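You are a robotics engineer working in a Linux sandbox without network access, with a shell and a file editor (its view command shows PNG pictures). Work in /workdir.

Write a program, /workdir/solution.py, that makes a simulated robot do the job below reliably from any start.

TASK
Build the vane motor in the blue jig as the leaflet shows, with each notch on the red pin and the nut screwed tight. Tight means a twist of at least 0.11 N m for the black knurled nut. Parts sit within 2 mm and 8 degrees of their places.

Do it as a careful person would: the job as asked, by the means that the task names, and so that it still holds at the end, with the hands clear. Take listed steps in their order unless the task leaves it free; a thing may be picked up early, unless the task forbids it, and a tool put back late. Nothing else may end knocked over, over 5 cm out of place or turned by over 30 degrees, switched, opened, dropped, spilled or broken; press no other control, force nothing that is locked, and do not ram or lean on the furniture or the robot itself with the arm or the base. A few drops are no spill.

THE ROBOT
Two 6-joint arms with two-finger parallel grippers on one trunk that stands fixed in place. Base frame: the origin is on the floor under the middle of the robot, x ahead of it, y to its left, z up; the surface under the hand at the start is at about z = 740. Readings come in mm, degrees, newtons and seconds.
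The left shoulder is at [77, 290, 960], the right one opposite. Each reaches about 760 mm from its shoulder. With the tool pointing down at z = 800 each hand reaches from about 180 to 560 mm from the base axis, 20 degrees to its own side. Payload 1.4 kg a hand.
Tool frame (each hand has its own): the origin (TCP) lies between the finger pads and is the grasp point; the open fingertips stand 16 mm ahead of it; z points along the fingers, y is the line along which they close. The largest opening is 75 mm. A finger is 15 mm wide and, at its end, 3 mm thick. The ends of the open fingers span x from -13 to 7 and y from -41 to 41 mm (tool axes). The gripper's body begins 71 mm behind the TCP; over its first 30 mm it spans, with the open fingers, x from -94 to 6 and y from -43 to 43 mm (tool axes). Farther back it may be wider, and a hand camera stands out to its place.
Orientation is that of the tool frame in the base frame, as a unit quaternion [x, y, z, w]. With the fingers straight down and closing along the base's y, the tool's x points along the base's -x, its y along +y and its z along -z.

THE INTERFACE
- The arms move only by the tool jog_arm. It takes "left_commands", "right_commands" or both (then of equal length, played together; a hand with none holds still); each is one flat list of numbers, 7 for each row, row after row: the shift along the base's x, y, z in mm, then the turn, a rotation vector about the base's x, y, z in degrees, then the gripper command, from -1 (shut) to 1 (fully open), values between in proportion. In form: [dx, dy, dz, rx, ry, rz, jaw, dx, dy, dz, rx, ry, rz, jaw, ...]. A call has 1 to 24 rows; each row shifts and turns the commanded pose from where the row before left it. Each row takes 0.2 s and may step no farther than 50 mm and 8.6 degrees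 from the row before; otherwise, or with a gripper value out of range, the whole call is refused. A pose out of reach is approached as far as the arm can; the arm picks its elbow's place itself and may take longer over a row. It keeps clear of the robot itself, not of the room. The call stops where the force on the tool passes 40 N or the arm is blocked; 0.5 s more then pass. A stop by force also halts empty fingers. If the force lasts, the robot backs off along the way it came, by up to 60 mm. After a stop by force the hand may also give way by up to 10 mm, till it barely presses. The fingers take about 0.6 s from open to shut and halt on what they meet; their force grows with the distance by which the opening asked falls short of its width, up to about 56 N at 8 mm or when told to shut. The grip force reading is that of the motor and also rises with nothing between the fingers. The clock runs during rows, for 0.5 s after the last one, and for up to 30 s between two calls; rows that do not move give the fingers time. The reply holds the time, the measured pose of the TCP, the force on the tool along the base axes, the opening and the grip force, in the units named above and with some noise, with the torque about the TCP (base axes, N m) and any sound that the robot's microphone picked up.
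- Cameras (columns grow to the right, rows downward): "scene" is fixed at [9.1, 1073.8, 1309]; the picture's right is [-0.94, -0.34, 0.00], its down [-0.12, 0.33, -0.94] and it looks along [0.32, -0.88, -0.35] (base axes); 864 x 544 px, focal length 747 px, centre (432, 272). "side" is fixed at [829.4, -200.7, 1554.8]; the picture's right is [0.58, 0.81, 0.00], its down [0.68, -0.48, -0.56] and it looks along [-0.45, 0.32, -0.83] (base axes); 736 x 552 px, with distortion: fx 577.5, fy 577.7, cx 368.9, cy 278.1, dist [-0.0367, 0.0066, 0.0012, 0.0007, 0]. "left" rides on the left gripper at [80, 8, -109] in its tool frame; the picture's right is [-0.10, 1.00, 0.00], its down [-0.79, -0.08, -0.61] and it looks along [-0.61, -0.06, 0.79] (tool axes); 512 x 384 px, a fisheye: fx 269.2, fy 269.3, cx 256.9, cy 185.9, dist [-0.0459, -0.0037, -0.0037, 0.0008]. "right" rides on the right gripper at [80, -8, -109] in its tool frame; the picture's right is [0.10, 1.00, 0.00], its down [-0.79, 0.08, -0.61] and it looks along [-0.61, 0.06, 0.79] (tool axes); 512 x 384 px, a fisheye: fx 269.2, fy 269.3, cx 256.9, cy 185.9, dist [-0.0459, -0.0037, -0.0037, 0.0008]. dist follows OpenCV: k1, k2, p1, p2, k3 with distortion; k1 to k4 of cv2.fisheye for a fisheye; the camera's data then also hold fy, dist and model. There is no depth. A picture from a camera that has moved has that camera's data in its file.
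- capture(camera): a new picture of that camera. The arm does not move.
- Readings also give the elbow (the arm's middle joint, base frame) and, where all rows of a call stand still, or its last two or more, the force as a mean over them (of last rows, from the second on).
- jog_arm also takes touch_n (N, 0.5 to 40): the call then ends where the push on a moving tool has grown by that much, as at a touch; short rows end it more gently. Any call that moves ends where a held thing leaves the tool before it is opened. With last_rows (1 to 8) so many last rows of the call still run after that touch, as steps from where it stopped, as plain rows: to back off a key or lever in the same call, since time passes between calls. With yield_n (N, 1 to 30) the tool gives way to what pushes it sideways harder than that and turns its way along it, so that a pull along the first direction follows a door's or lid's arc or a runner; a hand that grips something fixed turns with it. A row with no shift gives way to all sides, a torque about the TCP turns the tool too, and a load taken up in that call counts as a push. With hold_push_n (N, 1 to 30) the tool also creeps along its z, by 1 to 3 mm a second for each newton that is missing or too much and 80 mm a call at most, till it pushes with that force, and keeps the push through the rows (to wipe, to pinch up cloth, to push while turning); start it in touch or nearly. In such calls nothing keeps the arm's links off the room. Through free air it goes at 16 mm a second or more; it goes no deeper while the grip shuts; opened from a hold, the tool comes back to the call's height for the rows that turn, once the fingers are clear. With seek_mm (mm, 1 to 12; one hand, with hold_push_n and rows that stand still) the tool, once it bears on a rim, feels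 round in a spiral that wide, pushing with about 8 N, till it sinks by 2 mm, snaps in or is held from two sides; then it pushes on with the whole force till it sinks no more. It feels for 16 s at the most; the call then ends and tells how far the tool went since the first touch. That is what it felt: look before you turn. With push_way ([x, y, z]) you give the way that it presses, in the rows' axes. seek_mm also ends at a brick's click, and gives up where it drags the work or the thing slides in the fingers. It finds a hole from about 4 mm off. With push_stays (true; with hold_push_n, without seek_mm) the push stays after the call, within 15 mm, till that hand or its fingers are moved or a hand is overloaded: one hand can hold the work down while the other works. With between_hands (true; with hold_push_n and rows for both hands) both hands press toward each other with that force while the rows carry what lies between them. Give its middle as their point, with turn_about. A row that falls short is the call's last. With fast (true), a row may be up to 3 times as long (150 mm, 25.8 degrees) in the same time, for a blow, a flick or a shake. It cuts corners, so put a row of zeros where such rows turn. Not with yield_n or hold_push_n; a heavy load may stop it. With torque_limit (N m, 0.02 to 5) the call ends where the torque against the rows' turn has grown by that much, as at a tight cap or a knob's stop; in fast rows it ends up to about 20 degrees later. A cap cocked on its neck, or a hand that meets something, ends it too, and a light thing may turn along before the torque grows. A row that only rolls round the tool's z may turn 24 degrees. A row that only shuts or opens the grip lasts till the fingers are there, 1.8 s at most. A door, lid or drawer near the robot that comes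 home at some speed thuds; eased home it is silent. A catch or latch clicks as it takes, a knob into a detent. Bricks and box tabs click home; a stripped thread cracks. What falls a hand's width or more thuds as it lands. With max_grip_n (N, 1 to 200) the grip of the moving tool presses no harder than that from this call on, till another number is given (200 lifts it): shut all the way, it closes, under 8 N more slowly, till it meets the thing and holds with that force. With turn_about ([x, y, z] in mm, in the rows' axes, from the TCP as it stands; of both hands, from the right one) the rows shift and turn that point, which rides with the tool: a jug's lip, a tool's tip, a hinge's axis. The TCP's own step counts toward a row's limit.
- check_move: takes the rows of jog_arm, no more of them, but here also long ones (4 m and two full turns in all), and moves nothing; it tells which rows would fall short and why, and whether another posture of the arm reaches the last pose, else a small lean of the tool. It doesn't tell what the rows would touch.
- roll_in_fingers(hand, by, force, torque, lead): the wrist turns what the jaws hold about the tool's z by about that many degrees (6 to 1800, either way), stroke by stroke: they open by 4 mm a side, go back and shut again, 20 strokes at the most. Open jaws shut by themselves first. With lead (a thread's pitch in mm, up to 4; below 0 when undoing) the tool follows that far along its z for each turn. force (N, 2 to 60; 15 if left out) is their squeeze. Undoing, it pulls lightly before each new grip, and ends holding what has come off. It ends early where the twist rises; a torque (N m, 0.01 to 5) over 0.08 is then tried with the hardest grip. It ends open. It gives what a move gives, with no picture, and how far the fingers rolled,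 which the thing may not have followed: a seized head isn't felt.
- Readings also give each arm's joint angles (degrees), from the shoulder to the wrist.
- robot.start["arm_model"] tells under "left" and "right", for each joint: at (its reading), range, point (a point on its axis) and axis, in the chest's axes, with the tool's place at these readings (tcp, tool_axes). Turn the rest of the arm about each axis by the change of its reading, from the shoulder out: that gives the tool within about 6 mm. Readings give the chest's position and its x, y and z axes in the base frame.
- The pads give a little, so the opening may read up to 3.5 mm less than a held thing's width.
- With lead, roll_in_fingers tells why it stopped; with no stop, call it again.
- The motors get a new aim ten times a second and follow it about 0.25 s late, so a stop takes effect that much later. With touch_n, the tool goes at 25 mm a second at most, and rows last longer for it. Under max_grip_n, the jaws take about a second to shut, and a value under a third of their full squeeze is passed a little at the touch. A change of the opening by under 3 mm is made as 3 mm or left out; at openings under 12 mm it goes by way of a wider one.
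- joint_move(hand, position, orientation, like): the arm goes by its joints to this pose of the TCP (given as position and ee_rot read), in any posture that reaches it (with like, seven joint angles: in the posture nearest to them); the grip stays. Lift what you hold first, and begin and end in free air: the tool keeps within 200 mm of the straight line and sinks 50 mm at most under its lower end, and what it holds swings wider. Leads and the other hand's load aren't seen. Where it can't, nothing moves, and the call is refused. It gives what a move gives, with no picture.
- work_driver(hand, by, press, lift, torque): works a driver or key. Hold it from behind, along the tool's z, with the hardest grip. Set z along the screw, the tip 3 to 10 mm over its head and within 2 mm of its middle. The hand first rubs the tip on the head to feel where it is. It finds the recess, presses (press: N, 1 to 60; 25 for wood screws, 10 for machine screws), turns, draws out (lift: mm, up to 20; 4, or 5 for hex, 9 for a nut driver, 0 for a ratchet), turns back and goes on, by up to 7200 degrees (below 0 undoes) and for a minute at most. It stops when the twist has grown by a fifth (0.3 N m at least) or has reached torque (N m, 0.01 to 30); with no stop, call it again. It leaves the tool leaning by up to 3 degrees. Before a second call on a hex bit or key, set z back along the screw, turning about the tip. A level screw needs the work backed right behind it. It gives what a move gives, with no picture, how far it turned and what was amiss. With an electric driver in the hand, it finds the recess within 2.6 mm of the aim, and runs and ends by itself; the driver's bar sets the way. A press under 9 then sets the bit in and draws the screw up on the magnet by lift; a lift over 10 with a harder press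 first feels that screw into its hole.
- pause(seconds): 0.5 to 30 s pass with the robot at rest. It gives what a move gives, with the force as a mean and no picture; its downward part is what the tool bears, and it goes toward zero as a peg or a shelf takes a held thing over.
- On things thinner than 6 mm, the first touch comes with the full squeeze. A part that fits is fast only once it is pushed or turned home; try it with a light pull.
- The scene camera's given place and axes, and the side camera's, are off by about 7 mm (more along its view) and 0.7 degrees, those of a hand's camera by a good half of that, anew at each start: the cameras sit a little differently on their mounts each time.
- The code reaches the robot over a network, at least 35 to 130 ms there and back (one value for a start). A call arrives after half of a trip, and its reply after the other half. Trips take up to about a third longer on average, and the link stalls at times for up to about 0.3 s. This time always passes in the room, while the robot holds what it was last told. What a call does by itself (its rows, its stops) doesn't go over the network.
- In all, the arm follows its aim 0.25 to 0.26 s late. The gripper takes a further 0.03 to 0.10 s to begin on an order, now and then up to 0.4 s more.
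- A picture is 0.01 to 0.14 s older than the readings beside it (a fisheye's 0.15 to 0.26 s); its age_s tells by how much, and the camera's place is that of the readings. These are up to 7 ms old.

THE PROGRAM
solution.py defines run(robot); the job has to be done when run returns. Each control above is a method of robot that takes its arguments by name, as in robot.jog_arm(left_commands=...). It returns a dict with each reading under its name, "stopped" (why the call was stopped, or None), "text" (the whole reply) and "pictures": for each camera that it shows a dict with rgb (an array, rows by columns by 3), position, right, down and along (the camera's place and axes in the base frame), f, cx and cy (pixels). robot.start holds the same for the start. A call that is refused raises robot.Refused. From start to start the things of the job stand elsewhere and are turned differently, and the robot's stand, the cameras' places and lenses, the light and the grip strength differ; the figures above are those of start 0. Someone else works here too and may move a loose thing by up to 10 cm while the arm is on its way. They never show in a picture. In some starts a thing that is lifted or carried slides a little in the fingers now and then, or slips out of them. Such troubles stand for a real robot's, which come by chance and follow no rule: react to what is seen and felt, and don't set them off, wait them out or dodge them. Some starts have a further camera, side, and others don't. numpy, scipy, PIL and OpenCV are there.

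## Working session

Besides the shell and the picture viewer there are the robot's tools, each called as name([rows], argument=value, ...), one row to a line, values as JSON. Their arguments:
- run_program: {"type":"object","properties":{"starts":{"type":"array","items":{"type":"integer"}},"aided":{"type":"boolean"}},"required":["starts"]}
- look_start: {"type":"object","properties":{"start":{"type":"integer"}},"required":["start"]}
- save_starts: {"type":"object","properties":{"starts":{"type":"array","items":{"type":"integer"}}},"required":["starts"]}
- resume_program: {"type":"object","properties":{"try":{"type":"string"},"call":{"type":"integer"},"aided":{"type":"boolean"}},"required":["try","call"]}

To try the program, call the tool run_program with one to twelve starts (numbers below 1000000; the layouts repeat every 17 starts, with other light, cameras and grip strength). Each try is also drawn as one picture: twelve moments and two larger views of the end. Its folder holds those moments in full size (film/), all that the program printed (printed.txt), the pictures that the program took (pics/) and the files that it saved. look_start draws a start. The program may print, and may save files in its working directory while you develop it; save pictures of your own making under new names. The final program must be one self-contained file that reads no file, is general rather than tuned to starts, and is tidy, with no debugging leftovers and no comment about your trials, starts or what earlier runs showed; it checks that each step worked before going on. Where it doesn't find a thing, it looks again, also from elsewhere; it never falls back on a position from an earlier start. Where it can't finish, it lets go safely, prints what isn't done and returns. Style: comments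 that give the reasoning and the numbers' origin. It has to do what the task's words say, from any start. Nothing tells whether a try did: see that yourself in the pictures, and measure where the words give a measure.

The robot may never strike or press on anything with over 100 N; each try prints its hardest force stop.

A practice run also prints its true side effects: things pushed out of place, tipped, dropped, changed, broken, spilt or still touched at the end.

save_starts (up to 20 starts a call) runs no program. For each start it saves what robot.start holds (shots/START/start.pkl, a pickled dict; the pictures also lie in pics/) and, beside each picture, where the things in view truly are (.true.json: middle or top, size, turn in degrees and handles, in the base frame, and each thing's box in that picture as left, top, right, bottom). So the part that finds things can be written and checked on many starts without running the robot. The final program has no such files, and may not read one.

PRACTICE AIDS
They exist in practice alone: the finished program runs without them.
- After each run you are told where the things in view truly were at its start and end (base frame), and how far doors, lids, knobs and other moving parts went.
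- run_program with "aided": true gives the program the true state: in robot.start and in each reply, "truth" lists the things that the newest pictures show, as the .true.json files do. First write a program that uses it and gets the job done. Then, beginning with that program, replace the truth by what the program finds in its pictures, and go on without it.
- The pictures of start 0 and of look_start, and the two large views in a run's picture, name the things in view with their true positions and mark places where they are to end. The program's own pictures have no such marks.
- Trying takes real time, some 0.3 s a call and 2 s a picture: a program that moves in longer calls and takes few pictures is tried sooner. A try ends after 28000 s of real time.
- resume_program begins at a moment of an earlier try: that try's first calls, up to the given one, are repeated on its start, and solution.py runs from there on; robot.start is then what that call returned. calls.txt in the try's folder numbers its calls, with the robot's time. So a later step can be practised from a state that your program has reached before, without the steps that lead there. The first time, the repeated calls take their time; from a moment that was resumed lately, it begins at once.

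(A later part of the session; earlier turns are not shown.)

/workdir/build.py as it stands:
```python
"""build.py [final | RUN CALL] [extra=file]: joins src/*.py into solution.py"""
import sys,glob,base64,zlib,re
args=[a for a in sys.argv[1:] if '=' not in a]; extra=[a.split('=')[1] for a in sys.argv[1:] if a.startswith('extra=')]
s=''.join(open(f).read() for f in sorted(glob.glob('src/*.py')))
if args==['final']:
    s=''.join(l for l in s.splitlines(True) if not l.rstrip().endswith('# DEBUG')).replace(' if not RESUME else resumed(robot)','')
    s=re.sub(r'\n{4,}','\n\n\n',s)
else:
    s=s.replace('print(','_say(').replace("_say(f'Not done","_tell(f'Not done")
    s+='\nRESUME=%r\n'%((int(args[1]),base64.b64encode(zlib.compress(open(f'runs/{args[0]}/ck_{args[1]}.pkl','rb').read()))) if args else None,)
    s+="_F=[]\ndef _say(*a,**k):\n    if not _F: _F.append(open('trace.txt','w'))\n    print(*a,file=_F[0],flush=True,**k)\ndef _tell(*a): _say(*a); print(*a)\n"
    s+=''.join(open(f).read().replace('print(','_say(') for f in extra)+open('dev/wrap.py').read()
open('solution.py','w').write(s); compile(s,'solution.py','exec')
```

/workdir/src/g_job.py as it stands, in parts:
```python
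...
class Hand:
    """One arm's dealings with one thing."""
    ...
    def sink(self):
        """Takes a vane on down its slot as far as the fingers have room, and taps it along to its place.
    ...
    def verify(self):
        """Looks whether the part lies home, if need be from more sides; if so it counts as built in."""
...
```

```bash
cd /workdir && sed -n 1,105p src/d_bench.py
```

```text
# ---------------------------------------------------------------- finding things, and calibrating on the jig

CELL = 1.5  # of the maps of the bench
GRID = np.stack(np.meshgrid(np.arange(100, 760, CELL), np.arange(-440, 440, CELL), [0.0],
                            indexing='ij'), -1)[:, :, 0]
ON_BENCH = spread([6, 6, 2.5], [0.6, 0.6, 6])  # doubt about a thing that stands on the bench


def ring(inner, outer, length=0, yaw=0):
    """A kernel that averages over a ring, or with a length over a band round a line."""
    line = np.arange(-int((outer + length / 2) / CELL), int((outer + length / 2) / CELL) + 1) * CELL
    place = (line[:, None] + 1j * line) * np.exp(-1j * np.radians(yaw))
    distance = np.hypot(np.maximum(np.abs(place.real) - length / 2, 0), place.imag)
    kernel = (distance >= inner) & (distance <= outer)
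    return np.float32(kernel / kernel.sum()), np.angle(place)


class Map:
    """A picture laid onto the level plane at some height over the bench.

    Colours are logarithms relative to the green bench's, so light and colour cast drop out.
    """

    def __init__(self, picture, height):
        pixels = picture.project(GRID + UP * (TABLE + height))
        self.rgb = sample(picture.rgb, pixels)
        # What lies far off or at a slant is too coarse to count much.
        far = np.linalg.norm(GRID + UP * TABLE - picture.camera[:3, 3], axis=2)
        self.weight = sample(picture.free, pixels) * np.float32(np.minimum(300 / far, 1) ** 4)
        colour = np.log(self.rgb + 8)
        near = self.weight > 0.5 * self.weight.max()
        if near.any():
            green = 2 * colour[..., 1] - colour[..., 0] - colour[..., 2]
            colour -= np.median(colour[near & (green >= np.percentile(green[near], 75))], axis=0)
        self.light = colour.mean(2)
        self.warm = colour[..., 0] - colour[..., 2]
        self.red = np.float32(self.rgb[..., 0] > 1.45 * self.rgb[..., 1])
        self.fibre = self.red * (self.light > -0.9)  # the red-brown furniture has -1.1 and less
        self.white = (self.light > 0.45) * (1 - self.red)
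        self.bare = np.float32((self.light < 0.45) & (np.abs(self.warm) < 0.2))
        self.edges = edge_field(self.rgb, 0.8)

    def mean(self, layer, *band):
        kernel = ring(*band)[0]
        seen = self.weight > 0
        return (cv2.filter2D(layer * seen, -1, kernel)
                / np.maximum(cv2.filter2D(np.float32(seen), -1, kernel), 0.6))

    def circle(self, radius):
        """Near 1 at the middle of a circular edge of this radius."""
        kernel, angle = ring(radius - CELL / 2, radius + CELL / 2)
        edges = self.edges * (self.weight > 0)[..., None]
        return -(cv2.filter2D(edges[..., 0], -1, np.float32(kernel * np.cos(2 * angle)))
                 - cv2.filter2D(edges[..., 1], -1, np.float32(kernel * np.sin(2 * angle))))


# For each shape: the height of its top face, and how much each place of a map looks like it.
# The holder is a white bar with a little red on it. The rotor's slots are edges that
# run across a circle of 14 mm, and so count below zero.
LOOKS = {
    JIG: (15, lambda m: ramp(m.mean(m.warm, 50, 75) - m.mean(m.warm, 0, 40), 0.1, 1.5)),
    HOLDER: (15, lambda m: np.max([m.mean(m.white + m.red, 0, 20, 105, yaw) - m.mean(m.white, 34, 44, 105, yaw)
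                                   for yaw in range(0, 180, 12)], axis=0)
             * np.interp(m.mean(m.red, 0, 62), [0, 0.006, 0.15, 0.3], [0, 1, 1, 0])),
    LOWER_PLATE: (10, lambda m: m.circle(29) * ramp(m.mean(m.warm, 17, 26), 0.1, 0.4)),
    BEARING: (8, lambda m: m.circle(14) * ramp(m.mean(m.warm, 8.5, 11.5) - m.mean(m.warm, 17, 22), 0, 0.2)
              * ramp(m.mean(m.warm, 17, 25), 0.6, 0.3)),
    CYLINDER: (24, lambda m: (m.circle(29) + cv2.dilate(m.circle(22.4), np.ones((3, 3)))) / 2
               * ramp(m.mean(np.abs(m.warm), 17, 27), 0.5, 0.2)),
    ROTOR: (49.5, lambda m: (m.circle(19.7) - m.circle(14)) * ramp(np.abs(m.mean(m.warm, 8, 18)), 0.6, 0.3)),
    FALLEN: (22, lambda m: 1.5 * m.mean(np.linalg.norm(m.edges, axis=2), 0, 22)
             * ramp(np.abs(m.mean(m.warm, 0, 15)), 0.6, 0.3)),
    VANE: (23, lambda m: ramp(m.mean(m.fibre, 0, 4), 0.1, 0.5) * ramp(m.mean(m.red, 25, 35), 0.3, 0.1)),
    FLAT: (4, lambda m: m.mean(m.fibre, 0, 6)),
    NUT: (16, lambda m: m.circle(13.4) * ramp(m.mean(m.light, 0, 12), 0.1, -0.4)),
    LYING: (14, lambda m: ramp(m.mean(m.light, 22, 30) - m.mean(m.light, 0, 9), 0, 1.5)),
}
LOOKS[UPPER_PLATE], LOOKS[PROPPED] = LOOKS[LOWER_PLATE], LOOKS[FALLEN]


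def candidates(shape, pictures, count, taken=()):
    """The places that look most like the shape in all the pictures together."""
    height, likeness = LOOKS[shape]
    score = weight = 0
    for picture in pictures:
        view = Map(picture, height)
        like = likeness(view)
        if shape.radius < 45:  # the leaflet's drawings of parts have no bench round them
            like = like * ramp(view.mean(view.bare, 32, 48), 0.15, 0.4)
        # The widening lets pictures agree that are a few millimetres at odds.
        score = score + cv2.dilate(np.float32(like), np.ones((3, 3))) * view.weight
        weight = weight + view.weight
    score = cv2.GaussianBlur(score / (weight + 0.3), (0, 0), 1.2)
    for thing in taken:
        if thing.frame[2, 3] < TABLE + 7:
            score[thing.shape.covers(carry(inverse(thing.frame), GRID))] = 0
    places = []
    while len(places) < count and score.max() > 0.1:
        place = GRID.reshape(-1, 3)[score.argmax()]
        places.append((score.max(), upright(*place[:2], TABLE)))
        score[np.linalg.norm(GRID - place, axis=2) < min(1.6 * shape.radius, 70)] = 0
    return places


class Calibration:
```

```bash
cd /workdir && sed -n 205,334p src/a_geometry.py
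```

```text
        self.source = source[real]
        self.radius = np.linalg.norm(self.points[:, :2], axis=1).max()
        # The outline is what shows from straight above, and so from most sides.
        self.outline = (self.tangents[:, 2] == 0) & (self.points[:, 2] > 1)
        for way in ([0.1, 0, 1], [-0.1, 0, 1], [0, 0.1, 1], [0, -0.1, 1]):
            self.outline &= ~self.hides(self.points, 1e4 * np.array(way))

    def holds(self, points):
        result = ((points > self.low) & (points < self.high)).all(-1)
        near, solid = points[result], np.zeros(result.sum(), bool)
        for prism in self.prisms:
            if prism.mode != 'paint':
                solid[prism.holds(near)] = prism.mode == 'add'
        result[result] = solid
        return result

    def covers(self, points, margin=0.0):
        """Which points lie under or over the shape, or within the margin of that."""
        xy, result = points[..., :2], False
        for prism in self.prisms:
            if prism.mode == 'add' and prism.round:
                result |= np.linalg.norm(xy - prism.at, axis=-1) < prism.half + margin
            elif prism.mode == 'add':
                result |= (np.abs(xy - prism.at) < prism.half + margin).all(-1)
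        return result

    def hides(self, points, eye):
        """Which points (in this shape's frame) it hides from the eye."""
        rays = eye - points
        rays /= np.linalg.norm(rays, axis=1)[:, None]
        steps = np.r_[0.3, 1, np.arange(2, 110, 1.7)]
        return self.holds(points[:, None] + rays[:, None] * steps[:, None]).any(1)

    def seen_from(self, eye):
        """Points, tangents and prism numbers of the edges and silhouettes in view."""
        rows = [np.c_[self.points, self.tangents, self.source]]
        for number, prism in enumerate(self.prisms):
            if prism.round and prism.mode == 'add':
                way = eye[:2] - prism.at
                opening = np.arccos(min(1, prism.half / np.linalg.norm(way)))
                for angle in np.arctan2(way[1], way[0]) + np.array([opening, -opening]):
                    xy = prism.at + prism.half * np.array([np.cos(angle), np.sin(angle)])
                    rows += [[[*xy, z, *UP, number]] for z in prism.levels()]
        rows = np.concatenate(rows)
        rows = rows[~self.hides(rows[:, :3], eye)]
        return rows[:, :3], rows[:, 3:6], rows[:, 6]

    def profile(self, eye):
        """Points and tangents of the edges by which the shape is sought."""
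        return self.points[self.outline], self.tangents[self.outline]


class Fallen(Shape):
    """A shape that is off its foot, until a swing about y makes the better shape of it.

    posture: the frame of the standing model. short: the degrees that the swing leaves it to tip
    by itself. prisms: its rough bulk.
    """

    def __init__(self, standing, posture, short, better, *prisms):
        super().__init__(standing.name, *prisms)
        self.standing, self.posture, self.better = standing, posture, better
        self.on_side = abs(posture[2, 2]) < 0.7
        self.righted = posture @ inverse(better.posture)  # the better shape's frame in this one's
        # This frame after the swing, over a place.
        self.swung = pose(axes=rotation(np.radians(short) * self.righted[1, :3])) @ inverse(self.righted)

    def seen_from(self, eye):
        points, tangents, source = self.standing.seen_from(carry(inverse(self.posture), eye))
        return carry(self.posture, points), tangents @ self.posture[:3, :3].T, source

    def profile(self, eye):
        return self.seen_from(eye)[:2]


# The sizes were measured by fitting these models to pictures from many sides.
RED_PIN = (27.74, 0)
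JIG = Shape(
    'jig', Prism((89, 89), 0, 5.7), Prism((133, 23), 0, 4.7),
    Prism(4.15, 4.7, 7.4, (57, 0)), Prism(4.15, 4.7, 7.4, (-57, 0)), Prism(39.7, 5.7, 23.7),
    Prism(15.6, 19.5, 23.7, mode='cut'), Prism((9.5, 9.5), 8, 19.5, mode='cut'),
    Prism(2.3, 23.7, 64, RED_PIN),
    Prism(2.42, 23.7, 64, (-24.26, 20.55)), Prism(2.42, 23.7, 64, (-24.26, -20.55)))
BEARING = Shape('bearing', Prism(14, 0, 8), Prism(6.5, 0, 8, mode='cut'),
                Prism(11.8, 0, 8, mode='paint'), Prism(8.4, 0, 8, mode='paint'))
LOWER_PLATE = Shape('lower plate', Prism(29, 0, 10), Prism(7, 0, 10, mode='cut'),
                    Prism((8, 6.1), 0, 10, (28.6, 0), 'cut'))
UPPER_PLATE = Shape('upper plate', *LOWER_PLATE.prisms, Prism(15.6, 6, 10, mode='cut'))
CYLINDER = Shape('cylinder', Prism(29, 0, 24), Prism(22.4, 0, 24, (-2, 0), 'cut'),
                 Prism((8, 6.1), 0, 24, (28.6, 0), 'cut'))
ROTOR = Shape(
    'rotor', Prism(19.7, 26.2, 49.5),
    *(Prism((14, 4.8), 26.2, 49.5, (x, 0), 'cut') for x in (16.2, -16.2)),
    *(Prism((4.8, 14), 26.2, 49.5, (0, y), 'cut') for y in (16.2, -16.2)),
    Prism(5.9, 49.5, 62.5), Prism(3.8, 62.5, 76), Prism(5.9, 12, 26.2), Prism((8, 8), 0, 12))
VANE = Shape('vane', Prism((10, 4), 0, 23))
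NUT = Shape('nut', Prism(13.4, 4.6, 16), Prism(9, 0, 4.6), Prism(4, 0, 16, mode='cut'))
PLATES = (LOWER_PLATE, UPPER_PLATE)
# A toppled rotor may lie on any side, so its model is round throughout; its thread points toward +x.
FALLEN = Fallen(Shape('rotor', ROTOR.prisms[0], *ROTOR.prisms[5:8], Prism(4.8, 0, 12)),
                tipped(19.7, 90) @ pose(UP * -37.85), 0, ROTOR, Prism((23.3, 39.4), 0, 39.4), Prism((76, 12), 14, 26))
# It also balances on its body's rim and one end, 31 degrees off level; from there it is first laid level.
PROPPED = Fallen(FALLEN.standing, tipped(22.9, 121) @ pose(UP * -37.85), 0, FALLEN,
                 Prism((40, 39.4), 0, 45.8), Prism((70, 12), 0, 45.8))
# A nut that has dropped may lie on its knurl or its face. So low over the bench the hand
# has room for a swing of 80 degrees; from there the nut tips the rest of the way.
LYING = Fallen(NUT, tipped(13.4, 90) @ pose(UP * -10.3), 10, NUT, Prism((16, 26.8), 0, 26.8))
UPTURNED = {NUT: Fallen(NUT, tipped(16, 180), 10, LYING, Prism(13.4, 0, 16))}
# A vane that has dropped lies on its face. It is stood up by its narrow sides; it would topple from 10 degrees on.
FLAT = Fallen(VANE, tipped(2, 90) @ upright(0, 0, -11.5, 90), 4, VANE, Prism((23, 10), 0, 4))
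# A plate that has landed on the wrong face is stood on its rim, and from there laid over.
ON_RIM = {plate: Fallen(plate, tipped(29, 90) @ pose(UP * -5), 15, plate, Prism((10, 58), 0, 58)) for plate in PLATES}
UPTURNED |= {plate: Fallen(plate, tipped(10, 180), 0, ON_RIM[plate], Prism(29, 0, 10)) for plate in PLATES}
HOLDER = Shape('holder', Prism((192, 48), 0, 10.7, (29, 0)), Prism((48, 48), 0, 32.7, (101, 0)),
               Prism(6.5, 10, 32.7, (101, 0), 'cut'))
BOSS, NOTCH = 1, 2  # the numbers of those prisms in their shapes
VANE_SLOTS = (-51, -17, 17, 51)  # along the holder; each vane stands across it, 4 mm over its foot


class Thing:
    """A shape and where it is believed to be; for a vane in the holder, also its slot."""

    def __init__(self, shape, frame, slot=None):
        self.shape, self.frame, self.slot = shape, frame, slot
        self.balked = []      # the headings of grips that have failed on it
        self.strayed = False  # once it has been lost, it may lie any way up


TIPS = np.array([[7, 0, 16], [-6, 0, 16]])  # the ends of the fingertips' edge, in the tool frame
```

```bash
cd /workdir
cp -r src src_bak20; python3 build.py
```

```text
(no output)
```

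run_program(starts=[321,322,323,324,325,326,327,328,329,330,331,332], aided=true)

```text
start 321: the program ran to its end; ended at 888 s after 460 calls; force stops 0; side effects: none; picture: runs/061_start321/film.png
truly, at the start (base frame, mm): ball bearing middle [301.0, -20.0, 744.0], turned -74.0 degrees; bronze end plate middle [338.0, 224.0, 745.0], turned -100.0 degrees; ball bearing middle [352.0, -192.0, 744.0], turned -75.0 degrees; bronze end plate middle [512.0, 182.0, 745.0], turned 41.0 degrees; dark motor cylinder middle [325.0, 137.0, 752.0], turned -95.0 degrees; slotted rotor middle [436.0, -112.0, 778.0], turned 30.0 degrees; fibre vane middle [481.0, -20.0, 755.0], turned -78.0 degrees; fibre vane middle [448.0, -27.0, 755.0], turned -78.0 degrees; fibre vane middle [414.0, -35.0, 755.0], turned -78.0 degrees; fibre vane middle [381.0, -42.0, 755.0], turned -78.0 degrees; black knurled nut middle [554.0, -119.0, 748.0], turned -174.0 degrees; nylon parts holder middle [459.0, -25.0, 756.0], turned 102.0 degrees; yellow-taped bundle middle [135.0, -480.0, 758.0], turned -179.0 degrees
truly, at the end (base frame, mm): ball bearing middle [450.0, 100.0, 765.0], turned 17.0 degrees; bronze end plate middle [450.0, 100.0, 769.0], turned -90.0 degrees; ball bearing middle [450.0, 100.0, 807.0], turned 18.0 degrees; bronze end plate middle [450.0, 100.0, 803.0], turned -90.0 degrees; dark motor cylinder middle [451.0, 100.0, 786.0], turned -90.0 degrees; slotted rotor middle [450.0, 100.0, 786.0], turned -4.0 degrees; fibre vane middle [434.0, 101.0, 785.0], turned 177.0 degrees; fibre vane middle [449.0, 85.0, 785.0], turned -93.0 degrees; fibre vane middle [464.0, 99.0, 785.0], turned -3.0 degrees; fibre vane middle [451.0, 115.0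, 785.0], turned 86.0 degrees; black knurled nut middle [450.0, 100.0, 819.0], turned 153.0 degrees; yellow-taped bundle middle [135.0, -480.0, 758.0], turned -179.0 degrees; red-taped bundle middle [65.0, -480.0, 758.0], turned -180.0 degrees; blue tray middle [370.0, 572.0, 771.0], turned -90.0 degrees; fine P400 sanding disc middle [540.0, 373.0, 761.0], turned 115.0 degrees; blue-taped bundle middle [-5.0, -480.0, 758.0], turned 179.0 degrees
truly, parts that move: brown tube carton left bottom flap turns from 90 (shut) to 0 (open) degrees: 0 at the start, 0 to 0 on the way, 0 at the end
calls 460 cpu 162

start 322: the program ran to its end; ended at 871 s after 408 calls; force stops 0; side effects: none; picture: runs/061_start322/film.png
truly, at the start (base frame, mm): ball bearing middle [471.0, 80.0, 744.0], turned -60.0 degrees; bronze end plate middle [257.0, 227.0, 745.0], turned -89.0 degrees; ball bearing middle [226.0, 4.0, 744.0], turned -119.0 degrees; bronze end plate middle [341.0, 296.0, 745.0], turned 99.0 degrees; dark motor cylinder middle [476.0, 163.0, 752.0], turned -170.0 degrees; slotted rotor middle [393.0, -97.0, 778.0], turned 179.0 degrees; fibre vane middle [403.0, -14.0, 755.0], turned -81.0 degrees; fibre vane middle [369.0, -19.0, 755.0], turned -81.0 degrees; fibre vane middle [336.0, -24.0, 755.0], turned -81.0 degrees; fibre vane middle [302.0, -29.0, 755.0], turned -81.0 degrees; black knurled nut middle [276.0, 113.0, 748.0], turned 69.0 degrees; nylon parts holder middle [381.0, -17.0, 756.0], turned 99.0 degrees; leaflet middle [635.0, 98.0, 873.0], turned -94.0 degrees; fine P400 sanding disc middle [490.0, 423.0, 761.0], turned 115.0 degrees
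truly, at the end (base frame, mm): ball bearing middle [400.0, 150.0, 765.0], turned 92.0 degrees; bronze end plate middle [400.0, 150.0, 769.0], turned -90.0 degrees; ball bearing middle [400.0, 150.0, 807.0], turned 54.0 degrees; bronze end plate middle [400.0, 150.0, 803.0], turned -89.0 degrees; dark motor cylinder middle [400.0, 150.0, 786.0], turned -93.0 degrees; slotted rotor middle [400.0, 150.0, 786.0], turned -4.0 degrees; fibre vane middle [384.0, 152.0, 785.0], turned -3.0 degrees; fibre vane middle [401.0, 165.0, 785.0], turned 87.0 degrees; fibre vane middle [414.0, 149.0, 785.0], turned -3.0 degrees; fibre vane middle [399.0, 135.0, 785.0], turned -94.0 degrees; black knurled nut middle [400.0, 150.0, 819.0], turned 156.0 degrees; yellow-taped bundle middle [85.0, -430.0, 758.0], turned -179.0 degrees; fine P400 sanding disc middle [490.0, 423.0, 761.0], turned 115.0 degrees; red-taped bundle middle [15.0, -430.0, 758.0], turned -180.0 degrees; blue tray middle [320.0, 622.0, 771.0], turned -90.0 degrees; nylon parts holder middle [380.0, -17.0, 756.0], turned 99.0 degrees
calls 408 cpu 184

start 323: the program ran to its end; ended at 1002 s after 532 calls; force stops 0; side effects: none; picture: runs/061_start323/film.png
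truly, at the start (base frame, mm): ball bearing middle [503.0, -141.0, 744.0], turned -51.0 degrees; bronze end plate middle [451.0, 224.0, 745.0], turned -91.0 degrees; ball bearing middle [331.0, -7.0, 744.0], turned 112.0 degrees; bronze end plate middle [552.0, 177.0, 745.0], turned -141.0 degrees; dark motor cylinder middle [399.0, 74.0, 752.0], turned 69.0 degrees; slotted rotor middle [322.0, 137.0, 778.0], turned -178.0 degrees; fibre vane middle [543.0, -56.0, 755.0], turned -102.0 degrees; fibre vane middle [510.0, -49.0, 755.0], turned -102.0 degrees; fibre vane middle [477.0, -42.0, 755.0], turned -102.0 degrees; fibre vane middle [443.0, -35.0, 755.0], turned -102.0 degrees; black knurled nut middle [581.0, -177.0, 748.0], turned 7.0 degrees; nylon parts holder middle [522.0, -52.0, 756.0], turned 78.0 degrees; yellow-taped bundle middle [185.0, -480.0, 758.0], turned -179.0 degrees; fine P400 sanding disc middle [590.0, 373.0, 761.0], turned 115.0 degrees; leaflet middle [738.0, 61.0, 873.0], turned -90.0 degrees
truly, at the end (base frame, mm): ball bearing middle [500.0, 100.0, 807.0], turned 32.0 degrees; bronze end plate middle [500.0, 100.0, 769.0], turned -90.0 degrees; ball bearing middle [500.0, 100.0, 765.0], turned -158.0 degrees; bronze end plate middle [500.0, 100.0, 803.0], turned -90.0 degrees; dark motor cylinder middle [501.0, 100.0, 786.0], turned -86.0 degrees; slotted rotor middle [500.0, 100.0, 786.0], turned -94.0 degrees; fibre vane middle [499.0, 85.0, 785.0], turned -94.0 degrees; fibre vane middle [485.0, 101.0, 785.0], turned 176.0 degrees; fibre vane middle [501.0, 114.0, 785.0], turned -94.0 degrees; fibre vane middle [516.0, 99.0, 785.0], turned -4.0 degrees; black knurled nut middle [500.0, 100.0, 819.0], turned 94.0 degrees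; yellow-taped bundle middle [185.0, -480.0, 758.0], turned -179.0 degrees; red-taped bundle middle [115.0, -480.0, 758.0], turned -180.0 degrees; blue-taped bundle middle [45.0, -480.0, 758.0], turned 179.0 degrees; blue tray middle [420.0, 572.0, 771.0], turned -90.0 degrees; fine P400 sanding disc middle [590.0, 373.0, 761.0], turned 115.0 degrees
calls 532 cpu 193

start 324: the program ran to its end; ended at 1068 s after 514 calls; force stops 0; side effects: none; picture: runs/061_start324/film.png
truly, at the start (base frame, mm): ball bearing middle [321.0, -99.0, 744.0], turned -117.0 degrees; bronze end plate middle [358.0, 225.0, 745.0], turned -86.0 degrees; ball bearing middle [454.0, -171.0, 744.0], turned 55.0 degrees; bronze end plate middle [586.0, 158.0, 745.0], turned -17.0 degrees; dark motor cylinder middle [395.0, 93.0, 752.0], turned -53.0 degrees; slotted rotor middle [578.0, -128.0, 778.0], turned 1.0 degrees; fibre vane middle [525.0, -30.0, 755.0], turned -91.0 degrees; fibre vane middle [491.0, -29.0, 755.0], turned -91.0 degrees; fibre vane middle [457.0, -28.0, 755.0], turned -91.0 degrees; fibre vane middle [423.0, -27.0, 755.0], turned -91.0 degrees; black knurled nut middle [495.0, 192.0, 748.0], turned 79.0 degrees; blue tray middle [420.0, 572.0, 771.0], turned -90.0 degrees; nylon parts holder middle [503.0, -29.0, 756.0], turned 89.0 degrees; fine P400 sanding disc middle [590.0, 373.0, 761.0], turned 115.0 degrees; wooden bar holder middle [603.0, 572.0, 768.0], turned -90.0 degrees
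truly, at the end (base frame, mm): ball bearing middle [500.0, 100.0, 765.0], turned 94.0 degrees; bronze end plate middle [500.0, 100.0, 769.0], turned -90.0 degrees; ball bearing middle [500.0, 100.0, 807.0], turned 148.0 degrees; bronze end plate middle [500.0, 100.0, 803.0], turned -88.0 degrees; dark motor cylinder middle [500.0, 100.0, 786.0], turned -91.0 degrees; slotted rotor middle [500.0, 100.0, 786.0], turned 86.0 degrees; fibre vane middle [485.0, 101.0, 785.0], turned 176.0 degrees; fibre vane middle [501.0, 115.0, 785.0], turned -93.0 degrees; fibre vane middle [515.0, 99.0, 785.0], turned -3.0 degrees; fibre vane middle [499.0, 85.0, 785.0], turned -93.0 degrees; black knurled nut middle [500.0, 100.0, 819.0], turned -152.0 degrees; yellow-taped bundle middle [185.0, -480.0, 758.0], turned -179.0 degrees; red-taped bundle middle [115.0, -480.0, 758.0], turned -180.0 degrees; blue-taped bundle middle [45.0, -480.0, 758.0], turned 179.0 degrees; blue tray middle [420.0, 572.0, 771.0], turned -90.0 degrees; fine P400 sanding disc middle [590.0, 373.0, 761.0], turned 115.0 degrees
calls 514 cpu 195

start 325: the program ran to its end; ended at 980 s after 506 calls; force stops 0; side effects: none; picture: runs/061_start325/film.png
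truly, at the start (base frame, mm): ball bearing middle [606.0, -93.0, 744.0], turned 19.0 degrees; bronze end plate middle [458.0, 66.0, 745.0], turned -85.0 degrees; ball bearing middle [370.0, -82.0, 744.0], turned -81.0 degrees; bronze end plate middle [595.0, 93.0, 745.0], turned -5.0 degrees; dark motor cylinder middle [571.0, 9.0, 752.0], turned 49.0 degrees; slotted rotor middle [380.0, 1.0, 778.0], turned 178.0 degrees; fibre vane middle [495.0, -202.0, 755.0], turned -109.0 degrees; fibre vane middle [463.0, -190.0, 755.0], turned -109.0 degrees; fibre vane middle [431.0, -179.0, 755.0], turned -109.0 degrees; fibre vane middle [399.0, -168.0, 755.0], turned -109.0 degrees; black knurled nut middle [487.0, -297.0, 748.0], turned 28.0 degrees; nylon parts holder middle [475.0, -194.0, 756.0], turned 71.0 degrees; fine P400 sanding disc middle [590.0, 223.0, 761.0], turned 115.0 degrees; yellow-taped bundle middle [185.0, -630.0, 758.0], turned -179.0 degrees; blue tray middle [420.0, 422.0, 771.0], turned -90.0 degrees
truly, at the end (base frame, mm): ball bearing middle [500.0, -50.0, 807.0], turned 109.0 degrees; bronze end plate middle [500.0, -50.0, 769.0], turned -90.0 degrees; ball bearing middle [500.0, -50.0, 765.0], turned 12.0 degrees; bronze end plate middle [500.0, -50.0, 803.0], turned -89.0 degrees; dark motor cylinder middle [500.0, -50.0, 786.0], turned -90.0 degrees; slotted rotor middle [500.0, -50.0, 786.0], turned -94.0 degrees; fibre vane middle [515.0, -51.0, 785.0], turned 177.0 degrees; fibre vane middle [499.0, -65.0, 785.0], turned 86.0 degrees; fibre vane middle [485.0, -49.0, 785.0], turned 176.0 degrees; fibre vane middle [501.0, -36.0, 785.0], turned -94.0 degrees; black knurled nut middle [500.0, -50.0, 819.0], turned -166.0 degrees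; blue tray middle [420.0, 422.0, 771.0], turned -90.0 degrees; nylon parts holder middle [474.0, -194.0, 756.0], turned 71.0 degrees; yellow-taped bundle middle [185.0, -630.0, 758.0], turned -179.0 degrees; red-taped bundle middle [115.0, -630.0, 758.0], turned -180.0 degrees; fine P400 sanding disc middle [590.0, 223.0, 761.0], turned 115.0 degrees
calls 506 cpu 173

start 326: the program ran to its end; ended at 993 s after 524 calls; force stops 0; side effects: none; picture: runs/061_start326/film.png
truly, at the start (base frame, mm): ball bearing middle [430.0, -280.0, 744.0], turned 125.0 degrees; bronze end plate middle [443.0, 110.0, 745.0], turned -68.0 degrees; ball bearing middle [545.0, 40.0, 744.0], turned -153.0 degrees; bronze end plate middle [527.0, 127.0, 745.0], turned -89.0 degrees; dark motor cylinder middle [376.0, -5.0, 752.0], turned -25.0 degrees; slotted rotor middle [296.0, -176.0, 778.0], turned -91.0 degrees; fibre vane middle [454.0, -170.0, 755.0], turned -88.0 degrees; fibre vane middle [420.0, -172.0, 755.0], turned -88.0 degrees; fibre vane middle [386.0, -173.0, 755.0], turned -88.0 degrees; fibre vane middle [352.0, -174.0, 755.0], turned -88.0 degrees; black knurled nut middle [272.0, -35.0, 748.0], turned 94.0 degrees; nylon parts holder middle [432.0, -171.0, 756.0], turned 92.0 degrees; fine P400 sanding disc middle [540.0, 273.0, 761.0], turned 115.0 degrees; leaflet middle [693.0, -49.0, 873.0], turned -91.0 degrees
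truly, at the end (base frame, mm): ball bearing middle [450.0, 0.0, 765.0], turned -145.0 degrees; bronze end plate middle [450.0, 0.0, 769.0], turned -90.0 degrees; ball bearing middle [450.0, 0.0, 807.0], turned 90.0 degrees; bronze end plate middle [450.0, 0.0, 803.0], turned -89.0 degrees; dark motor cylinder middle [450.0, 0.0, 786.0], turned -91.0 degrees; slotted rotor middle [450.0, 0.0, 786.0], turned -4.0 degrees; fibre vane middle [466.0, -1.0, 785.0], turned 177.0 degrees; fibre vane middle [449.0, -19.0, 785.0], turned -92.0 degrees; fibre vane middle [435.0, 1.0, 785.0], turned 177.0 degrees; fibre vane middle [451.0, 15.0, 785.0], turned -93.0 degrees; black knurled nut middle [450.0, 0.0, 819.0], turned -180.0 degrees; blue tray middle [370.0, 472.0, 771.0], turned -90.0 degrees; nylon parts holder middle [432.0, -171.0, 756.0], turned 92.0 degrees; yellow-taped bundle middle [135.0, -580.0, 758.0], turned -179.0 degrees; fine P400 sanding disc middle [540.0, 273.0, 761.0], turned 115.0 degrees; red-taped bundle middle [65.0, -580.0, 758.0], turned -180.0 degrees
calls 524 cpu 159

start 327: the program ran to its end; ended at 1077 s after 515 calls; force stops 0; side effects: none; picture: runs/061_start327/film.png
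truly, at the start (base frame, mm): ball bearing middle [433.0, 141.0, 744.0], turned -159.0 degrees; bronze end plate middle [339.0, 217.0, 745.0], turned -75.0 degrees; ball bearing middle [319.0, -101.0, 744.0], turned 79.0 degrees; bronze end plate middle [438.0, 221.0, 745.0], turned -95.0 degrees; dark motor cylinder middle [193.0, 15.0, 752.0], turned -112.0 degrees; slotted rotor middle [246.0, 108.0, 778.0], turned -23.0 degrees; fibre vane middle [369.0, -33.0, 755.0], turned -97.0 degrees; fibre vane middle [335.0, -28.0, 755.0], turned -97.0 degrees; fibre vane middle [301.0, -24.0, 755.0], turned -97.0 degrees; fibre vane middle [267.0, -20.0, 755.0], turned -97.0 degrees; black knurled nut middle [256.0, -117.0, 748.0], turned -57.0 degrees; nylon parts holder middle [347.0, -30.0, 756.0], turned 83.0 degrees; fine P400 sanding disc middle [440.0, 373.0, 761.0], turned 115.0 degrees; leaflet middle [597.0, 3.0, 873.0], turned -91.0 degrees; medium P240 sanding disc middle [585.0, 369.0, 761.0], turned 95.0 degrees
truly, at the end (base frame, mm): ball bearing middle [350.0, 100.0, 765.0], turned 179.0 degrees; bronze end plate middle [350.0, 100.0, 769.0], turned -90.0 degrees; ball bearing middle [350.0, 100.0, 807.0], turned 172.0 degrees; bronze end plate middle [350.0, 100.0, 803.0], turned -91.0 degrees; dark motor cylinder middle [350.0, 101.0, 786.0], turned -91.0 degrees; slotted rotor middle [350.0, 100.0, 786.0], turned -4.0 degrees; fibre vane middle [365.0, 99.0, 785.0], turned -4.0 degrees; fibre vane middle [349.0, 84.0, 785.0], turned -93.0 degrees; fibre vane middle [335.0, 102.0, 785.0], turned -4.0 degrees; fibre vane middle [351.0, 115.0, 785.0], turned -94.0 degrees; black knurled nut middle [350.0, 100.0, 819.0], turned 33.0 degrees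; fine P400 sanding disc middle [440.0, 373.0, 761.0], turned 115.0 degrees; blue tray middle [270.0, 572.0, 771.0], turned -90.0 degrees; yellow-taped bundle middle [35.0, -480.0, 758.0], turned -179.0 degrees; wooden bar holder middle [453.0, 572.0, 768.0], turned -90.0 degrees; medium P240 sanding disc middle [585.0, 369.0, 761.0], turned 95.0 degrees
calls 515 cpu 191

start 328: the program ran to its end; ended at 956 s after 454 calls; force stops 0; side effects: none; picture: runs/061_start328/film.png
truly, at the start (base frame, mm): ball bearing middle [287.0, -116.0, 744.0], turned -13.0 degrees; bronze end plate middle [238.0, 113.0, 745.0], turned -105.0 degrees; ball bearing middle [279.0, -53.0, 744.0], turned 36.0 degrees; bronze end plate middle [324.0, 98.0, 745.0], turned 91.0 degrees; dark motor cylinder middle [466.0, 198.0, 752.0], turned 36.0 degrees; slotted rotor middle [459.0, -118.0, 778.0], turned -125.0 degrees; fibre vane middle [454.0, -12.0, 755.0], turned -76.0 degrees; fibre vane middle [421.0, -20.0, 755.0], turned -76.0 degrees; fibre vane middle [389.0, -28.0, 755.0], turned -76.0 degrees; fibre vane middle [356.0, -37.0, 755.0], turned -76.0 degrees; black knurled nut middle [421.0, -213.0, 748.0], turned -34.0 degrees; nylon parts holder middle [433.0, -17.0, 756.0], turned 104.0 degrees; fine P400 sanding disc middle [490.0, 373.0, 761.0], turned 115.0 degrees; leaflet middle [651.0, -18.0, 873.0], turned -89.0 degrees
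truly, at the end (base frame, mm): ball bearing middle [400.0, 100.0, 807.0], turned 79.0 degrees; bronze end plate middle [400.0, 100.0, 769.0], turned -90.0 degrees; ball bearing middle [400.0, 100.0, 765.0], turned 127.0 degrees; bronze end plate middle [400.0, 100.0, 803.0], turned -88.0 degrees; dark motor cylinder middle [400.0, 100.0, 786.0], turned -90.0 degrees; slotted rotor middle [400.0, 100.0, 786.0], turned -94.0 degrees; fibre vane middle [385.0, 101.0, 785.0], turned -4.0 degrees; fibre vane middle [415.0, 99.0, 785.0], turned -4.0 degrees; fibre vane middle [399.0, 85.0, 785.0], turned -94.0 degrees; fibre vane middle [401.0, 115.0, 785.0], turned 86.0 degrees; black knurled nut middle [400.0, 100.0, 819.0], turned 53.0 degrees; yellow-taped bundle middle [85.0, -480.0, 758.0], turned -179.0 degrees; fine P400 sanding disc middle [490.0, 373.0, 761.0], turned 115.0 degrees; blue tray middle [320.0, 572.0, 771.0], turned -90.0 degrees; red-taped bundle middle [15.0, -480.0, 758.0], turned -180.0 degrees; wooden bar holder middle [503.0, 572.0, 768.0], turned -90.0 degrees
calls 454 cpu 169

start 329: the program ran to its end; ended at 965 s after 497 calls; force stops 0; side effects: none; picture: runs/061_start329/film.png
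truly, at the start (base frame, mm): ball bearing middle [396.0, -180.0, 744.0], turned -59.0 degrees; bronze end plate middle [478.0, 164.0, 745.0], turned -105.0 degrees; ball bearing middle [591.0, 11.0, 744.0], turned -156.0 degrees; bronze end plate middle [591.0, 98.0, 745.0], turned 57.0 degrees; dark motor cylinder middle [308.0, 115.0, 752.0], turned 87.0 degrees; slotted rotor middle [486.0, -214.0, 778.0], turned -144.0 degrees; fibre vane middle [458.0, -73.0, 755.0], turned -96.0 degrees; fibre vane middle [424.0, -69.0, 755.0], turned -96.0 degrees; fibre vane middle [390.0, -65.0, 755.0], turned -96.0 degrees; fibre vane middle [357.0, -62.0, 755.0], turned -96.0 degrees; black knurled nut middle [422.0, 96.0, 748.0], turned 16.0 degrees; yellow-taped bundle middle [185.0, -530.0, 758.0], turned -179.0 degrees; red-taped bundle middle [115.0, -530.0, 758.0], turned -180.0 degrees; blue-taped bundle middle [45.0, -530.0, 758.0], turned 179.0 degrees; nylon parts holder middle [436.0, -71.0, 756.0], turned 84.0 degrees; fine P400 sanding disc middle [590.0, 323.0, 761.0], turned 115.0 degrees
truly, at the end (base frame, mm): ball bearing middle [500.0, 50.0, 765.0], turned -118.0 degrees; bronze end plate middle [500.0, 50.0, 769.0], turned -90.0 degrees; ball bearing middle [500.0, 50.0, 807.0], turned -66.0 degrees; bronze end plate middle [500.0, 50.0, 803.0], turned -89.0 degrees; dark motor cylinder middle [500.0, 50.0, 786.0], turned -89.0 degrees; slotted rotor middle [500.0, 50.0, 786.0], turned -94.0 degrees; fibre vane middle [485.0, 51.0, 785.0], turned 177.0 degrees; fibre vane middle [515.0, 49.0, 785.0], turned -3.0 degrees; fibre vane middle [499.0, 33.0, 785.0], turned -91.0 degrees; fibre vane middle [501.0, 65.0, 785.0], turned 87.0 degrees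; black knurled nut middle [500.0, 50.0, 819.0], turned 149.0 degrees; yellow-taped bundle middle [185.0, -530.0, 758.0], turned -179.0 degrees; red-taped bundle middle [115.0, -530.0, 758.0], turned -180.0 degrees; blue tray middle [420.0, 522.0, 771.0], turned -90.0 degrees; blue-taped bundle middle [45.0, -530.0, 758.0], turned 179.0 degrees; fine P400 sanding disc middle [590.0, 323.0, 761.0], turned 115.0 degrees
calls 497 cpu 174

start 330: the program ran to its end; ended at 1101 s after 551 calls; force stops 0; side effects: none; picture: runs/061_start330/film.png
truly, at the start (base frame, mm): ball bearing middle [543.0, 148.0, 744.0], turned -94.0 degrees; bronze end plate middle [439.0, 205.0, 745.0], turned -78.0 degrees; ball bearing middle [372.0, 25.0, 744.0], turned -138.0 degrees; bronze end plate middle [540.0, 63.0, 745.0], turned 125.0 degrees; dark motor cylinder middle [273.0, 35.0, 752.0], turned -19.0 degrees; slotted rotor middle [362.0, 47.0, 778.0], turned 123.0 degrees; fibre vane middle [477.0, -74.0, 755.0], turned -102.0 degrees; fibre vane middle [444.0, -67.0, 755.0], turned -102.0 degrees; fibre vane middle [411.0, -60.0, 755.0], turned -102.0 degrees; fibre vane middle [377.0, -53.0, 755.0], turned -102.0 degrees; black knurled nut middle [387.0, -198.0, 748.0], turned 153.0 degrees; nylon parts holder middle [456.0, -70.0, 756.0], turned 78.0 degrees; fine P400 sanding disc middle [540.0, 373.0, 761.0], turned 115.0 degrees; leaflet middle [700.0, 37.0, 873.0], turned -90.0 degrees; yellow-taped bundle middle [135.0, -480.0, 758.0], turned -179.0 degrees
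truly, at the end (base frame, mm): ball bearing middle [450.0, 100.0, 765.0], turned -102.0 degrees; bronze end plate middle [450.0, 100.0, 769.0], turned -90.0 degrees; ball bearing middle [450.0, 100.0, 807.0], turned -49.0 degrees; bronze end plate middle [450.0, 100.0, 803.0], turned -89.0 degrees; dark motor cylinder middle [451.0, 100.0, 786.0], turned -90.0 degrees; slotted rotor middle [450.0, 100.0, 786.0], turned 176.0 degrees; fibre vane middle [449.0, 85.0, 785.0], turned -94.0 degrees; fibre vane middle [435.0, 101.0, 785.0], turned 176.0 degrees; fibre vane middle [465.0, 99.0, 785.0], turned -3.0 degrees; fibre vane middle [451.0, 115.0, 785.0], turned 86.0 degrees; black knurled nut middle [450.0, 100.0, 819.0], turned -121.0 degrees; yellow-taped bundle middle [135.0, -480.0, 758.0], turned -179.0 degrees; red-taped bundle middle [65.0, -480.0, 758.0], turned -180.0 degrees; blue tray middle [370.0, 572.0, 771.0], turned -90.0 degrees; fine P400 sanding disc middle [540.0, 373.0, 761.0], turned 115.0 degrees; blue-taped bundle middle [-5.0, -480.0, 758.0], turned 179.0 degrees
calls 551 cpu 192

start 331: the program ran to its end; ended at 826 s after 411 calls; force stops 0; side effects: none; picture: runs/061_start331/film.png
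truly, at the start (base frame, mm): ball bearing middle [529.0, -197.0, 744.0], turned 69.0 degrees; bronze end plate middle [341.0, 217.0, 745.0], turned -70.0 degrees; ball bearing middle [411.0, 204.0, 744.0], turned -179.0 degrees; bronze end plate middle [493.0, 234.0, 745.0], turned 22.0 degrees; dark motor cylinder middle [537.0, 84.0, 752.0], turned 71.0 degrees; slotted rotor middle [319.0, 99.0, 778.0], turned 39.0 degrees; fibre vane middle [502.0, -41.0, 755.0], turned -106.0 degrees; fibre vane middle [469.0, -32.0, 755.0], turned -106.0 degrees; fibre vane middle [436.0, -23.0, 755.0], turned -106.0 degrees; fibre vane middle [403.0, -14.0, 755.0], turned -106.0 degrees; black knurled nut middle [306.0, -112.0, 748.0], turned 176.0 degrees; nylon parts holder middle [480.0, -35.0, 756.0], turned 74.0 degrees; fine P400 sanding disc middle [540.0, 373.0, 761.0], turned 115.0 degrees; leaflet middle [694.0, 55.0, 873.0], turned -90.0 degrees
truly, at the end (base frame, mm): ball bearing middle [450.0, 100.0, 807.0], turned 156.0 degrees; bronze end plate middle [450.0, 100.0, 769.0], turned -90.0 degrees; ball bearing middle [450.0, 100.0, 765.0], turned -87.0 degrees; bronze end plate middle [450.0, 100.0, 803.0], turned -89.0 degrees; dark motor cylinder middle [450.0, 100.0, 786.0], turned -90.0 degrees; slotted rotor middle [450.0, 100.0, 786.0], turned 86.0 degrees; fibre vane middle [435.0, 101.0, 785.0], turned 177.0 degrees; fibre vane middle [465.0, 99.0, 785.0], turned 177.0 degrees; fibre vane middle [449.0, 85.0, 785.0], turned 87.0 degrees; fibre vane middle [451.0, 115.0, 785.0], turned 86.0 degrees; black knurled nut middle [450.0, 100.0, 819.0], turned -97.0 degrees; yellow-taped bundle middle [135.0, -480.0, 758.0], turned -179.0 degrees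; red-taped bundle middle [65.0, -480.0, 758.0], turned -180.0 degrees; blue tray middle [370.0, 572.0, 771.0], turned -90.0 degrees; fine P400 sanding disc middle [540.0, 373.0, 761.0], turned 115.0 degrees; wooden bar holder middle [553.0, 572.0, 768.0], turned -90.0 degrees
truly, parts that move: brown tube carton left bottom flap turns from 90 (shut) to 0 (open) degrees: 0 at the start, 0 to 0 on the way, 0 at the end
calls 411 cpu 157

start 332: the program ran to its end; ended at 840 s after 396 calls; force stops 0; side effects: none; picture: runs/061_start332/film.png
truly, at the start (base frame, mm): ball bearing middle [298.0, -234.0, 744.0], turned 157.0 degrees; bronze end plate middle [258.0, 215.0, 745.0], turned -97.0 degrees; ball bearing middle [207.0, -13.0, 744.0], turned 155.0 degrees; bronze end plate middle [436.0, 68.0, 745.0], turned 48.0 degrees; dark motor cylinder middle [233.0, 128.0, 752.0], turned 156.0 degrees; slotted rotor middle [229.0, -102.0, 778.0], turned -169.0 degrees; fibre vane middle [392.0, -29.0, 755.0], turned -91.0 degrees; fibre vane middle [358.0, -28.0, 755.0], turned -91.0 degrees; fibre vane middle [324.0, -28.0, 755.0], turned -91.0 degrees; fibre vane middle [290.0, -27.0, 755.0], turned -91.0 degrees; black knurled nut middle [233.0, 52.0, 748.0], turned 56.0 degrees; nylon parts holder middle [370.0, -29.0, 756.0], turned 89.0 degrees; leaflet middle [599.0, 43.0, 873.0], turned -89.0 degrees; fine P400 sanding disc middle [440.0, 373.0, 761.0], turned 115.0 degrees; medium P240 sanding disc middle [585.0, 369.0, 761.0], turned 95.0 degrees
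truly, at the end (base frame, mm): ball bearing middle [350.0, 100.0, 765.0], turned -112.0 degrees; bronze end plate middle [350.0, 100.0, 769.0], turned -91.0 degrees; ball bearing middle [350.0, 100.0, 807.0], turned -115.0 degrees; bronze end plate middle [350.0, 100.0, 803.0], turned -92.0 degrees; dark motor cylinder middle [350.0, 100.0, 786.0], turned -90.0 degrees; slotted rotor middle [350.0, 100.0, 786.0], turned -94.0 degrees; fibre vane middle [335.0, 101.0, 785.0], turned -4.0 degrees; fibre vane middle [349.0, 85.0, 785.0], turned -94.0 degrees; fibre vane middle [365.0, 99.0, 785.0], turned -3.0 degrees; fibre vane middle [351.0, 115.0, 785.0], turned 86.0 degrees; black knurled nut middle [350.0, 100.0, 819.0], turned 149.0 degrees; fine P400 sanding disc middle [440.0, 373.0, 761.0], turned 115.0 degrees; blue tray middle [270.0, 572.0, 771.0], turned -90.0 degrees; yellow-taped bundle middle [35.0, -480.0, 758.0], turned -179.0 degrees; wooden bar holder middle [453.0, 572.0, 768.0], turned -90.0 degrees; medium P240 sanding disc middle [585.0, 369.0, 761.0], turned 95.0 degrees
calls 396 cpu 167
```

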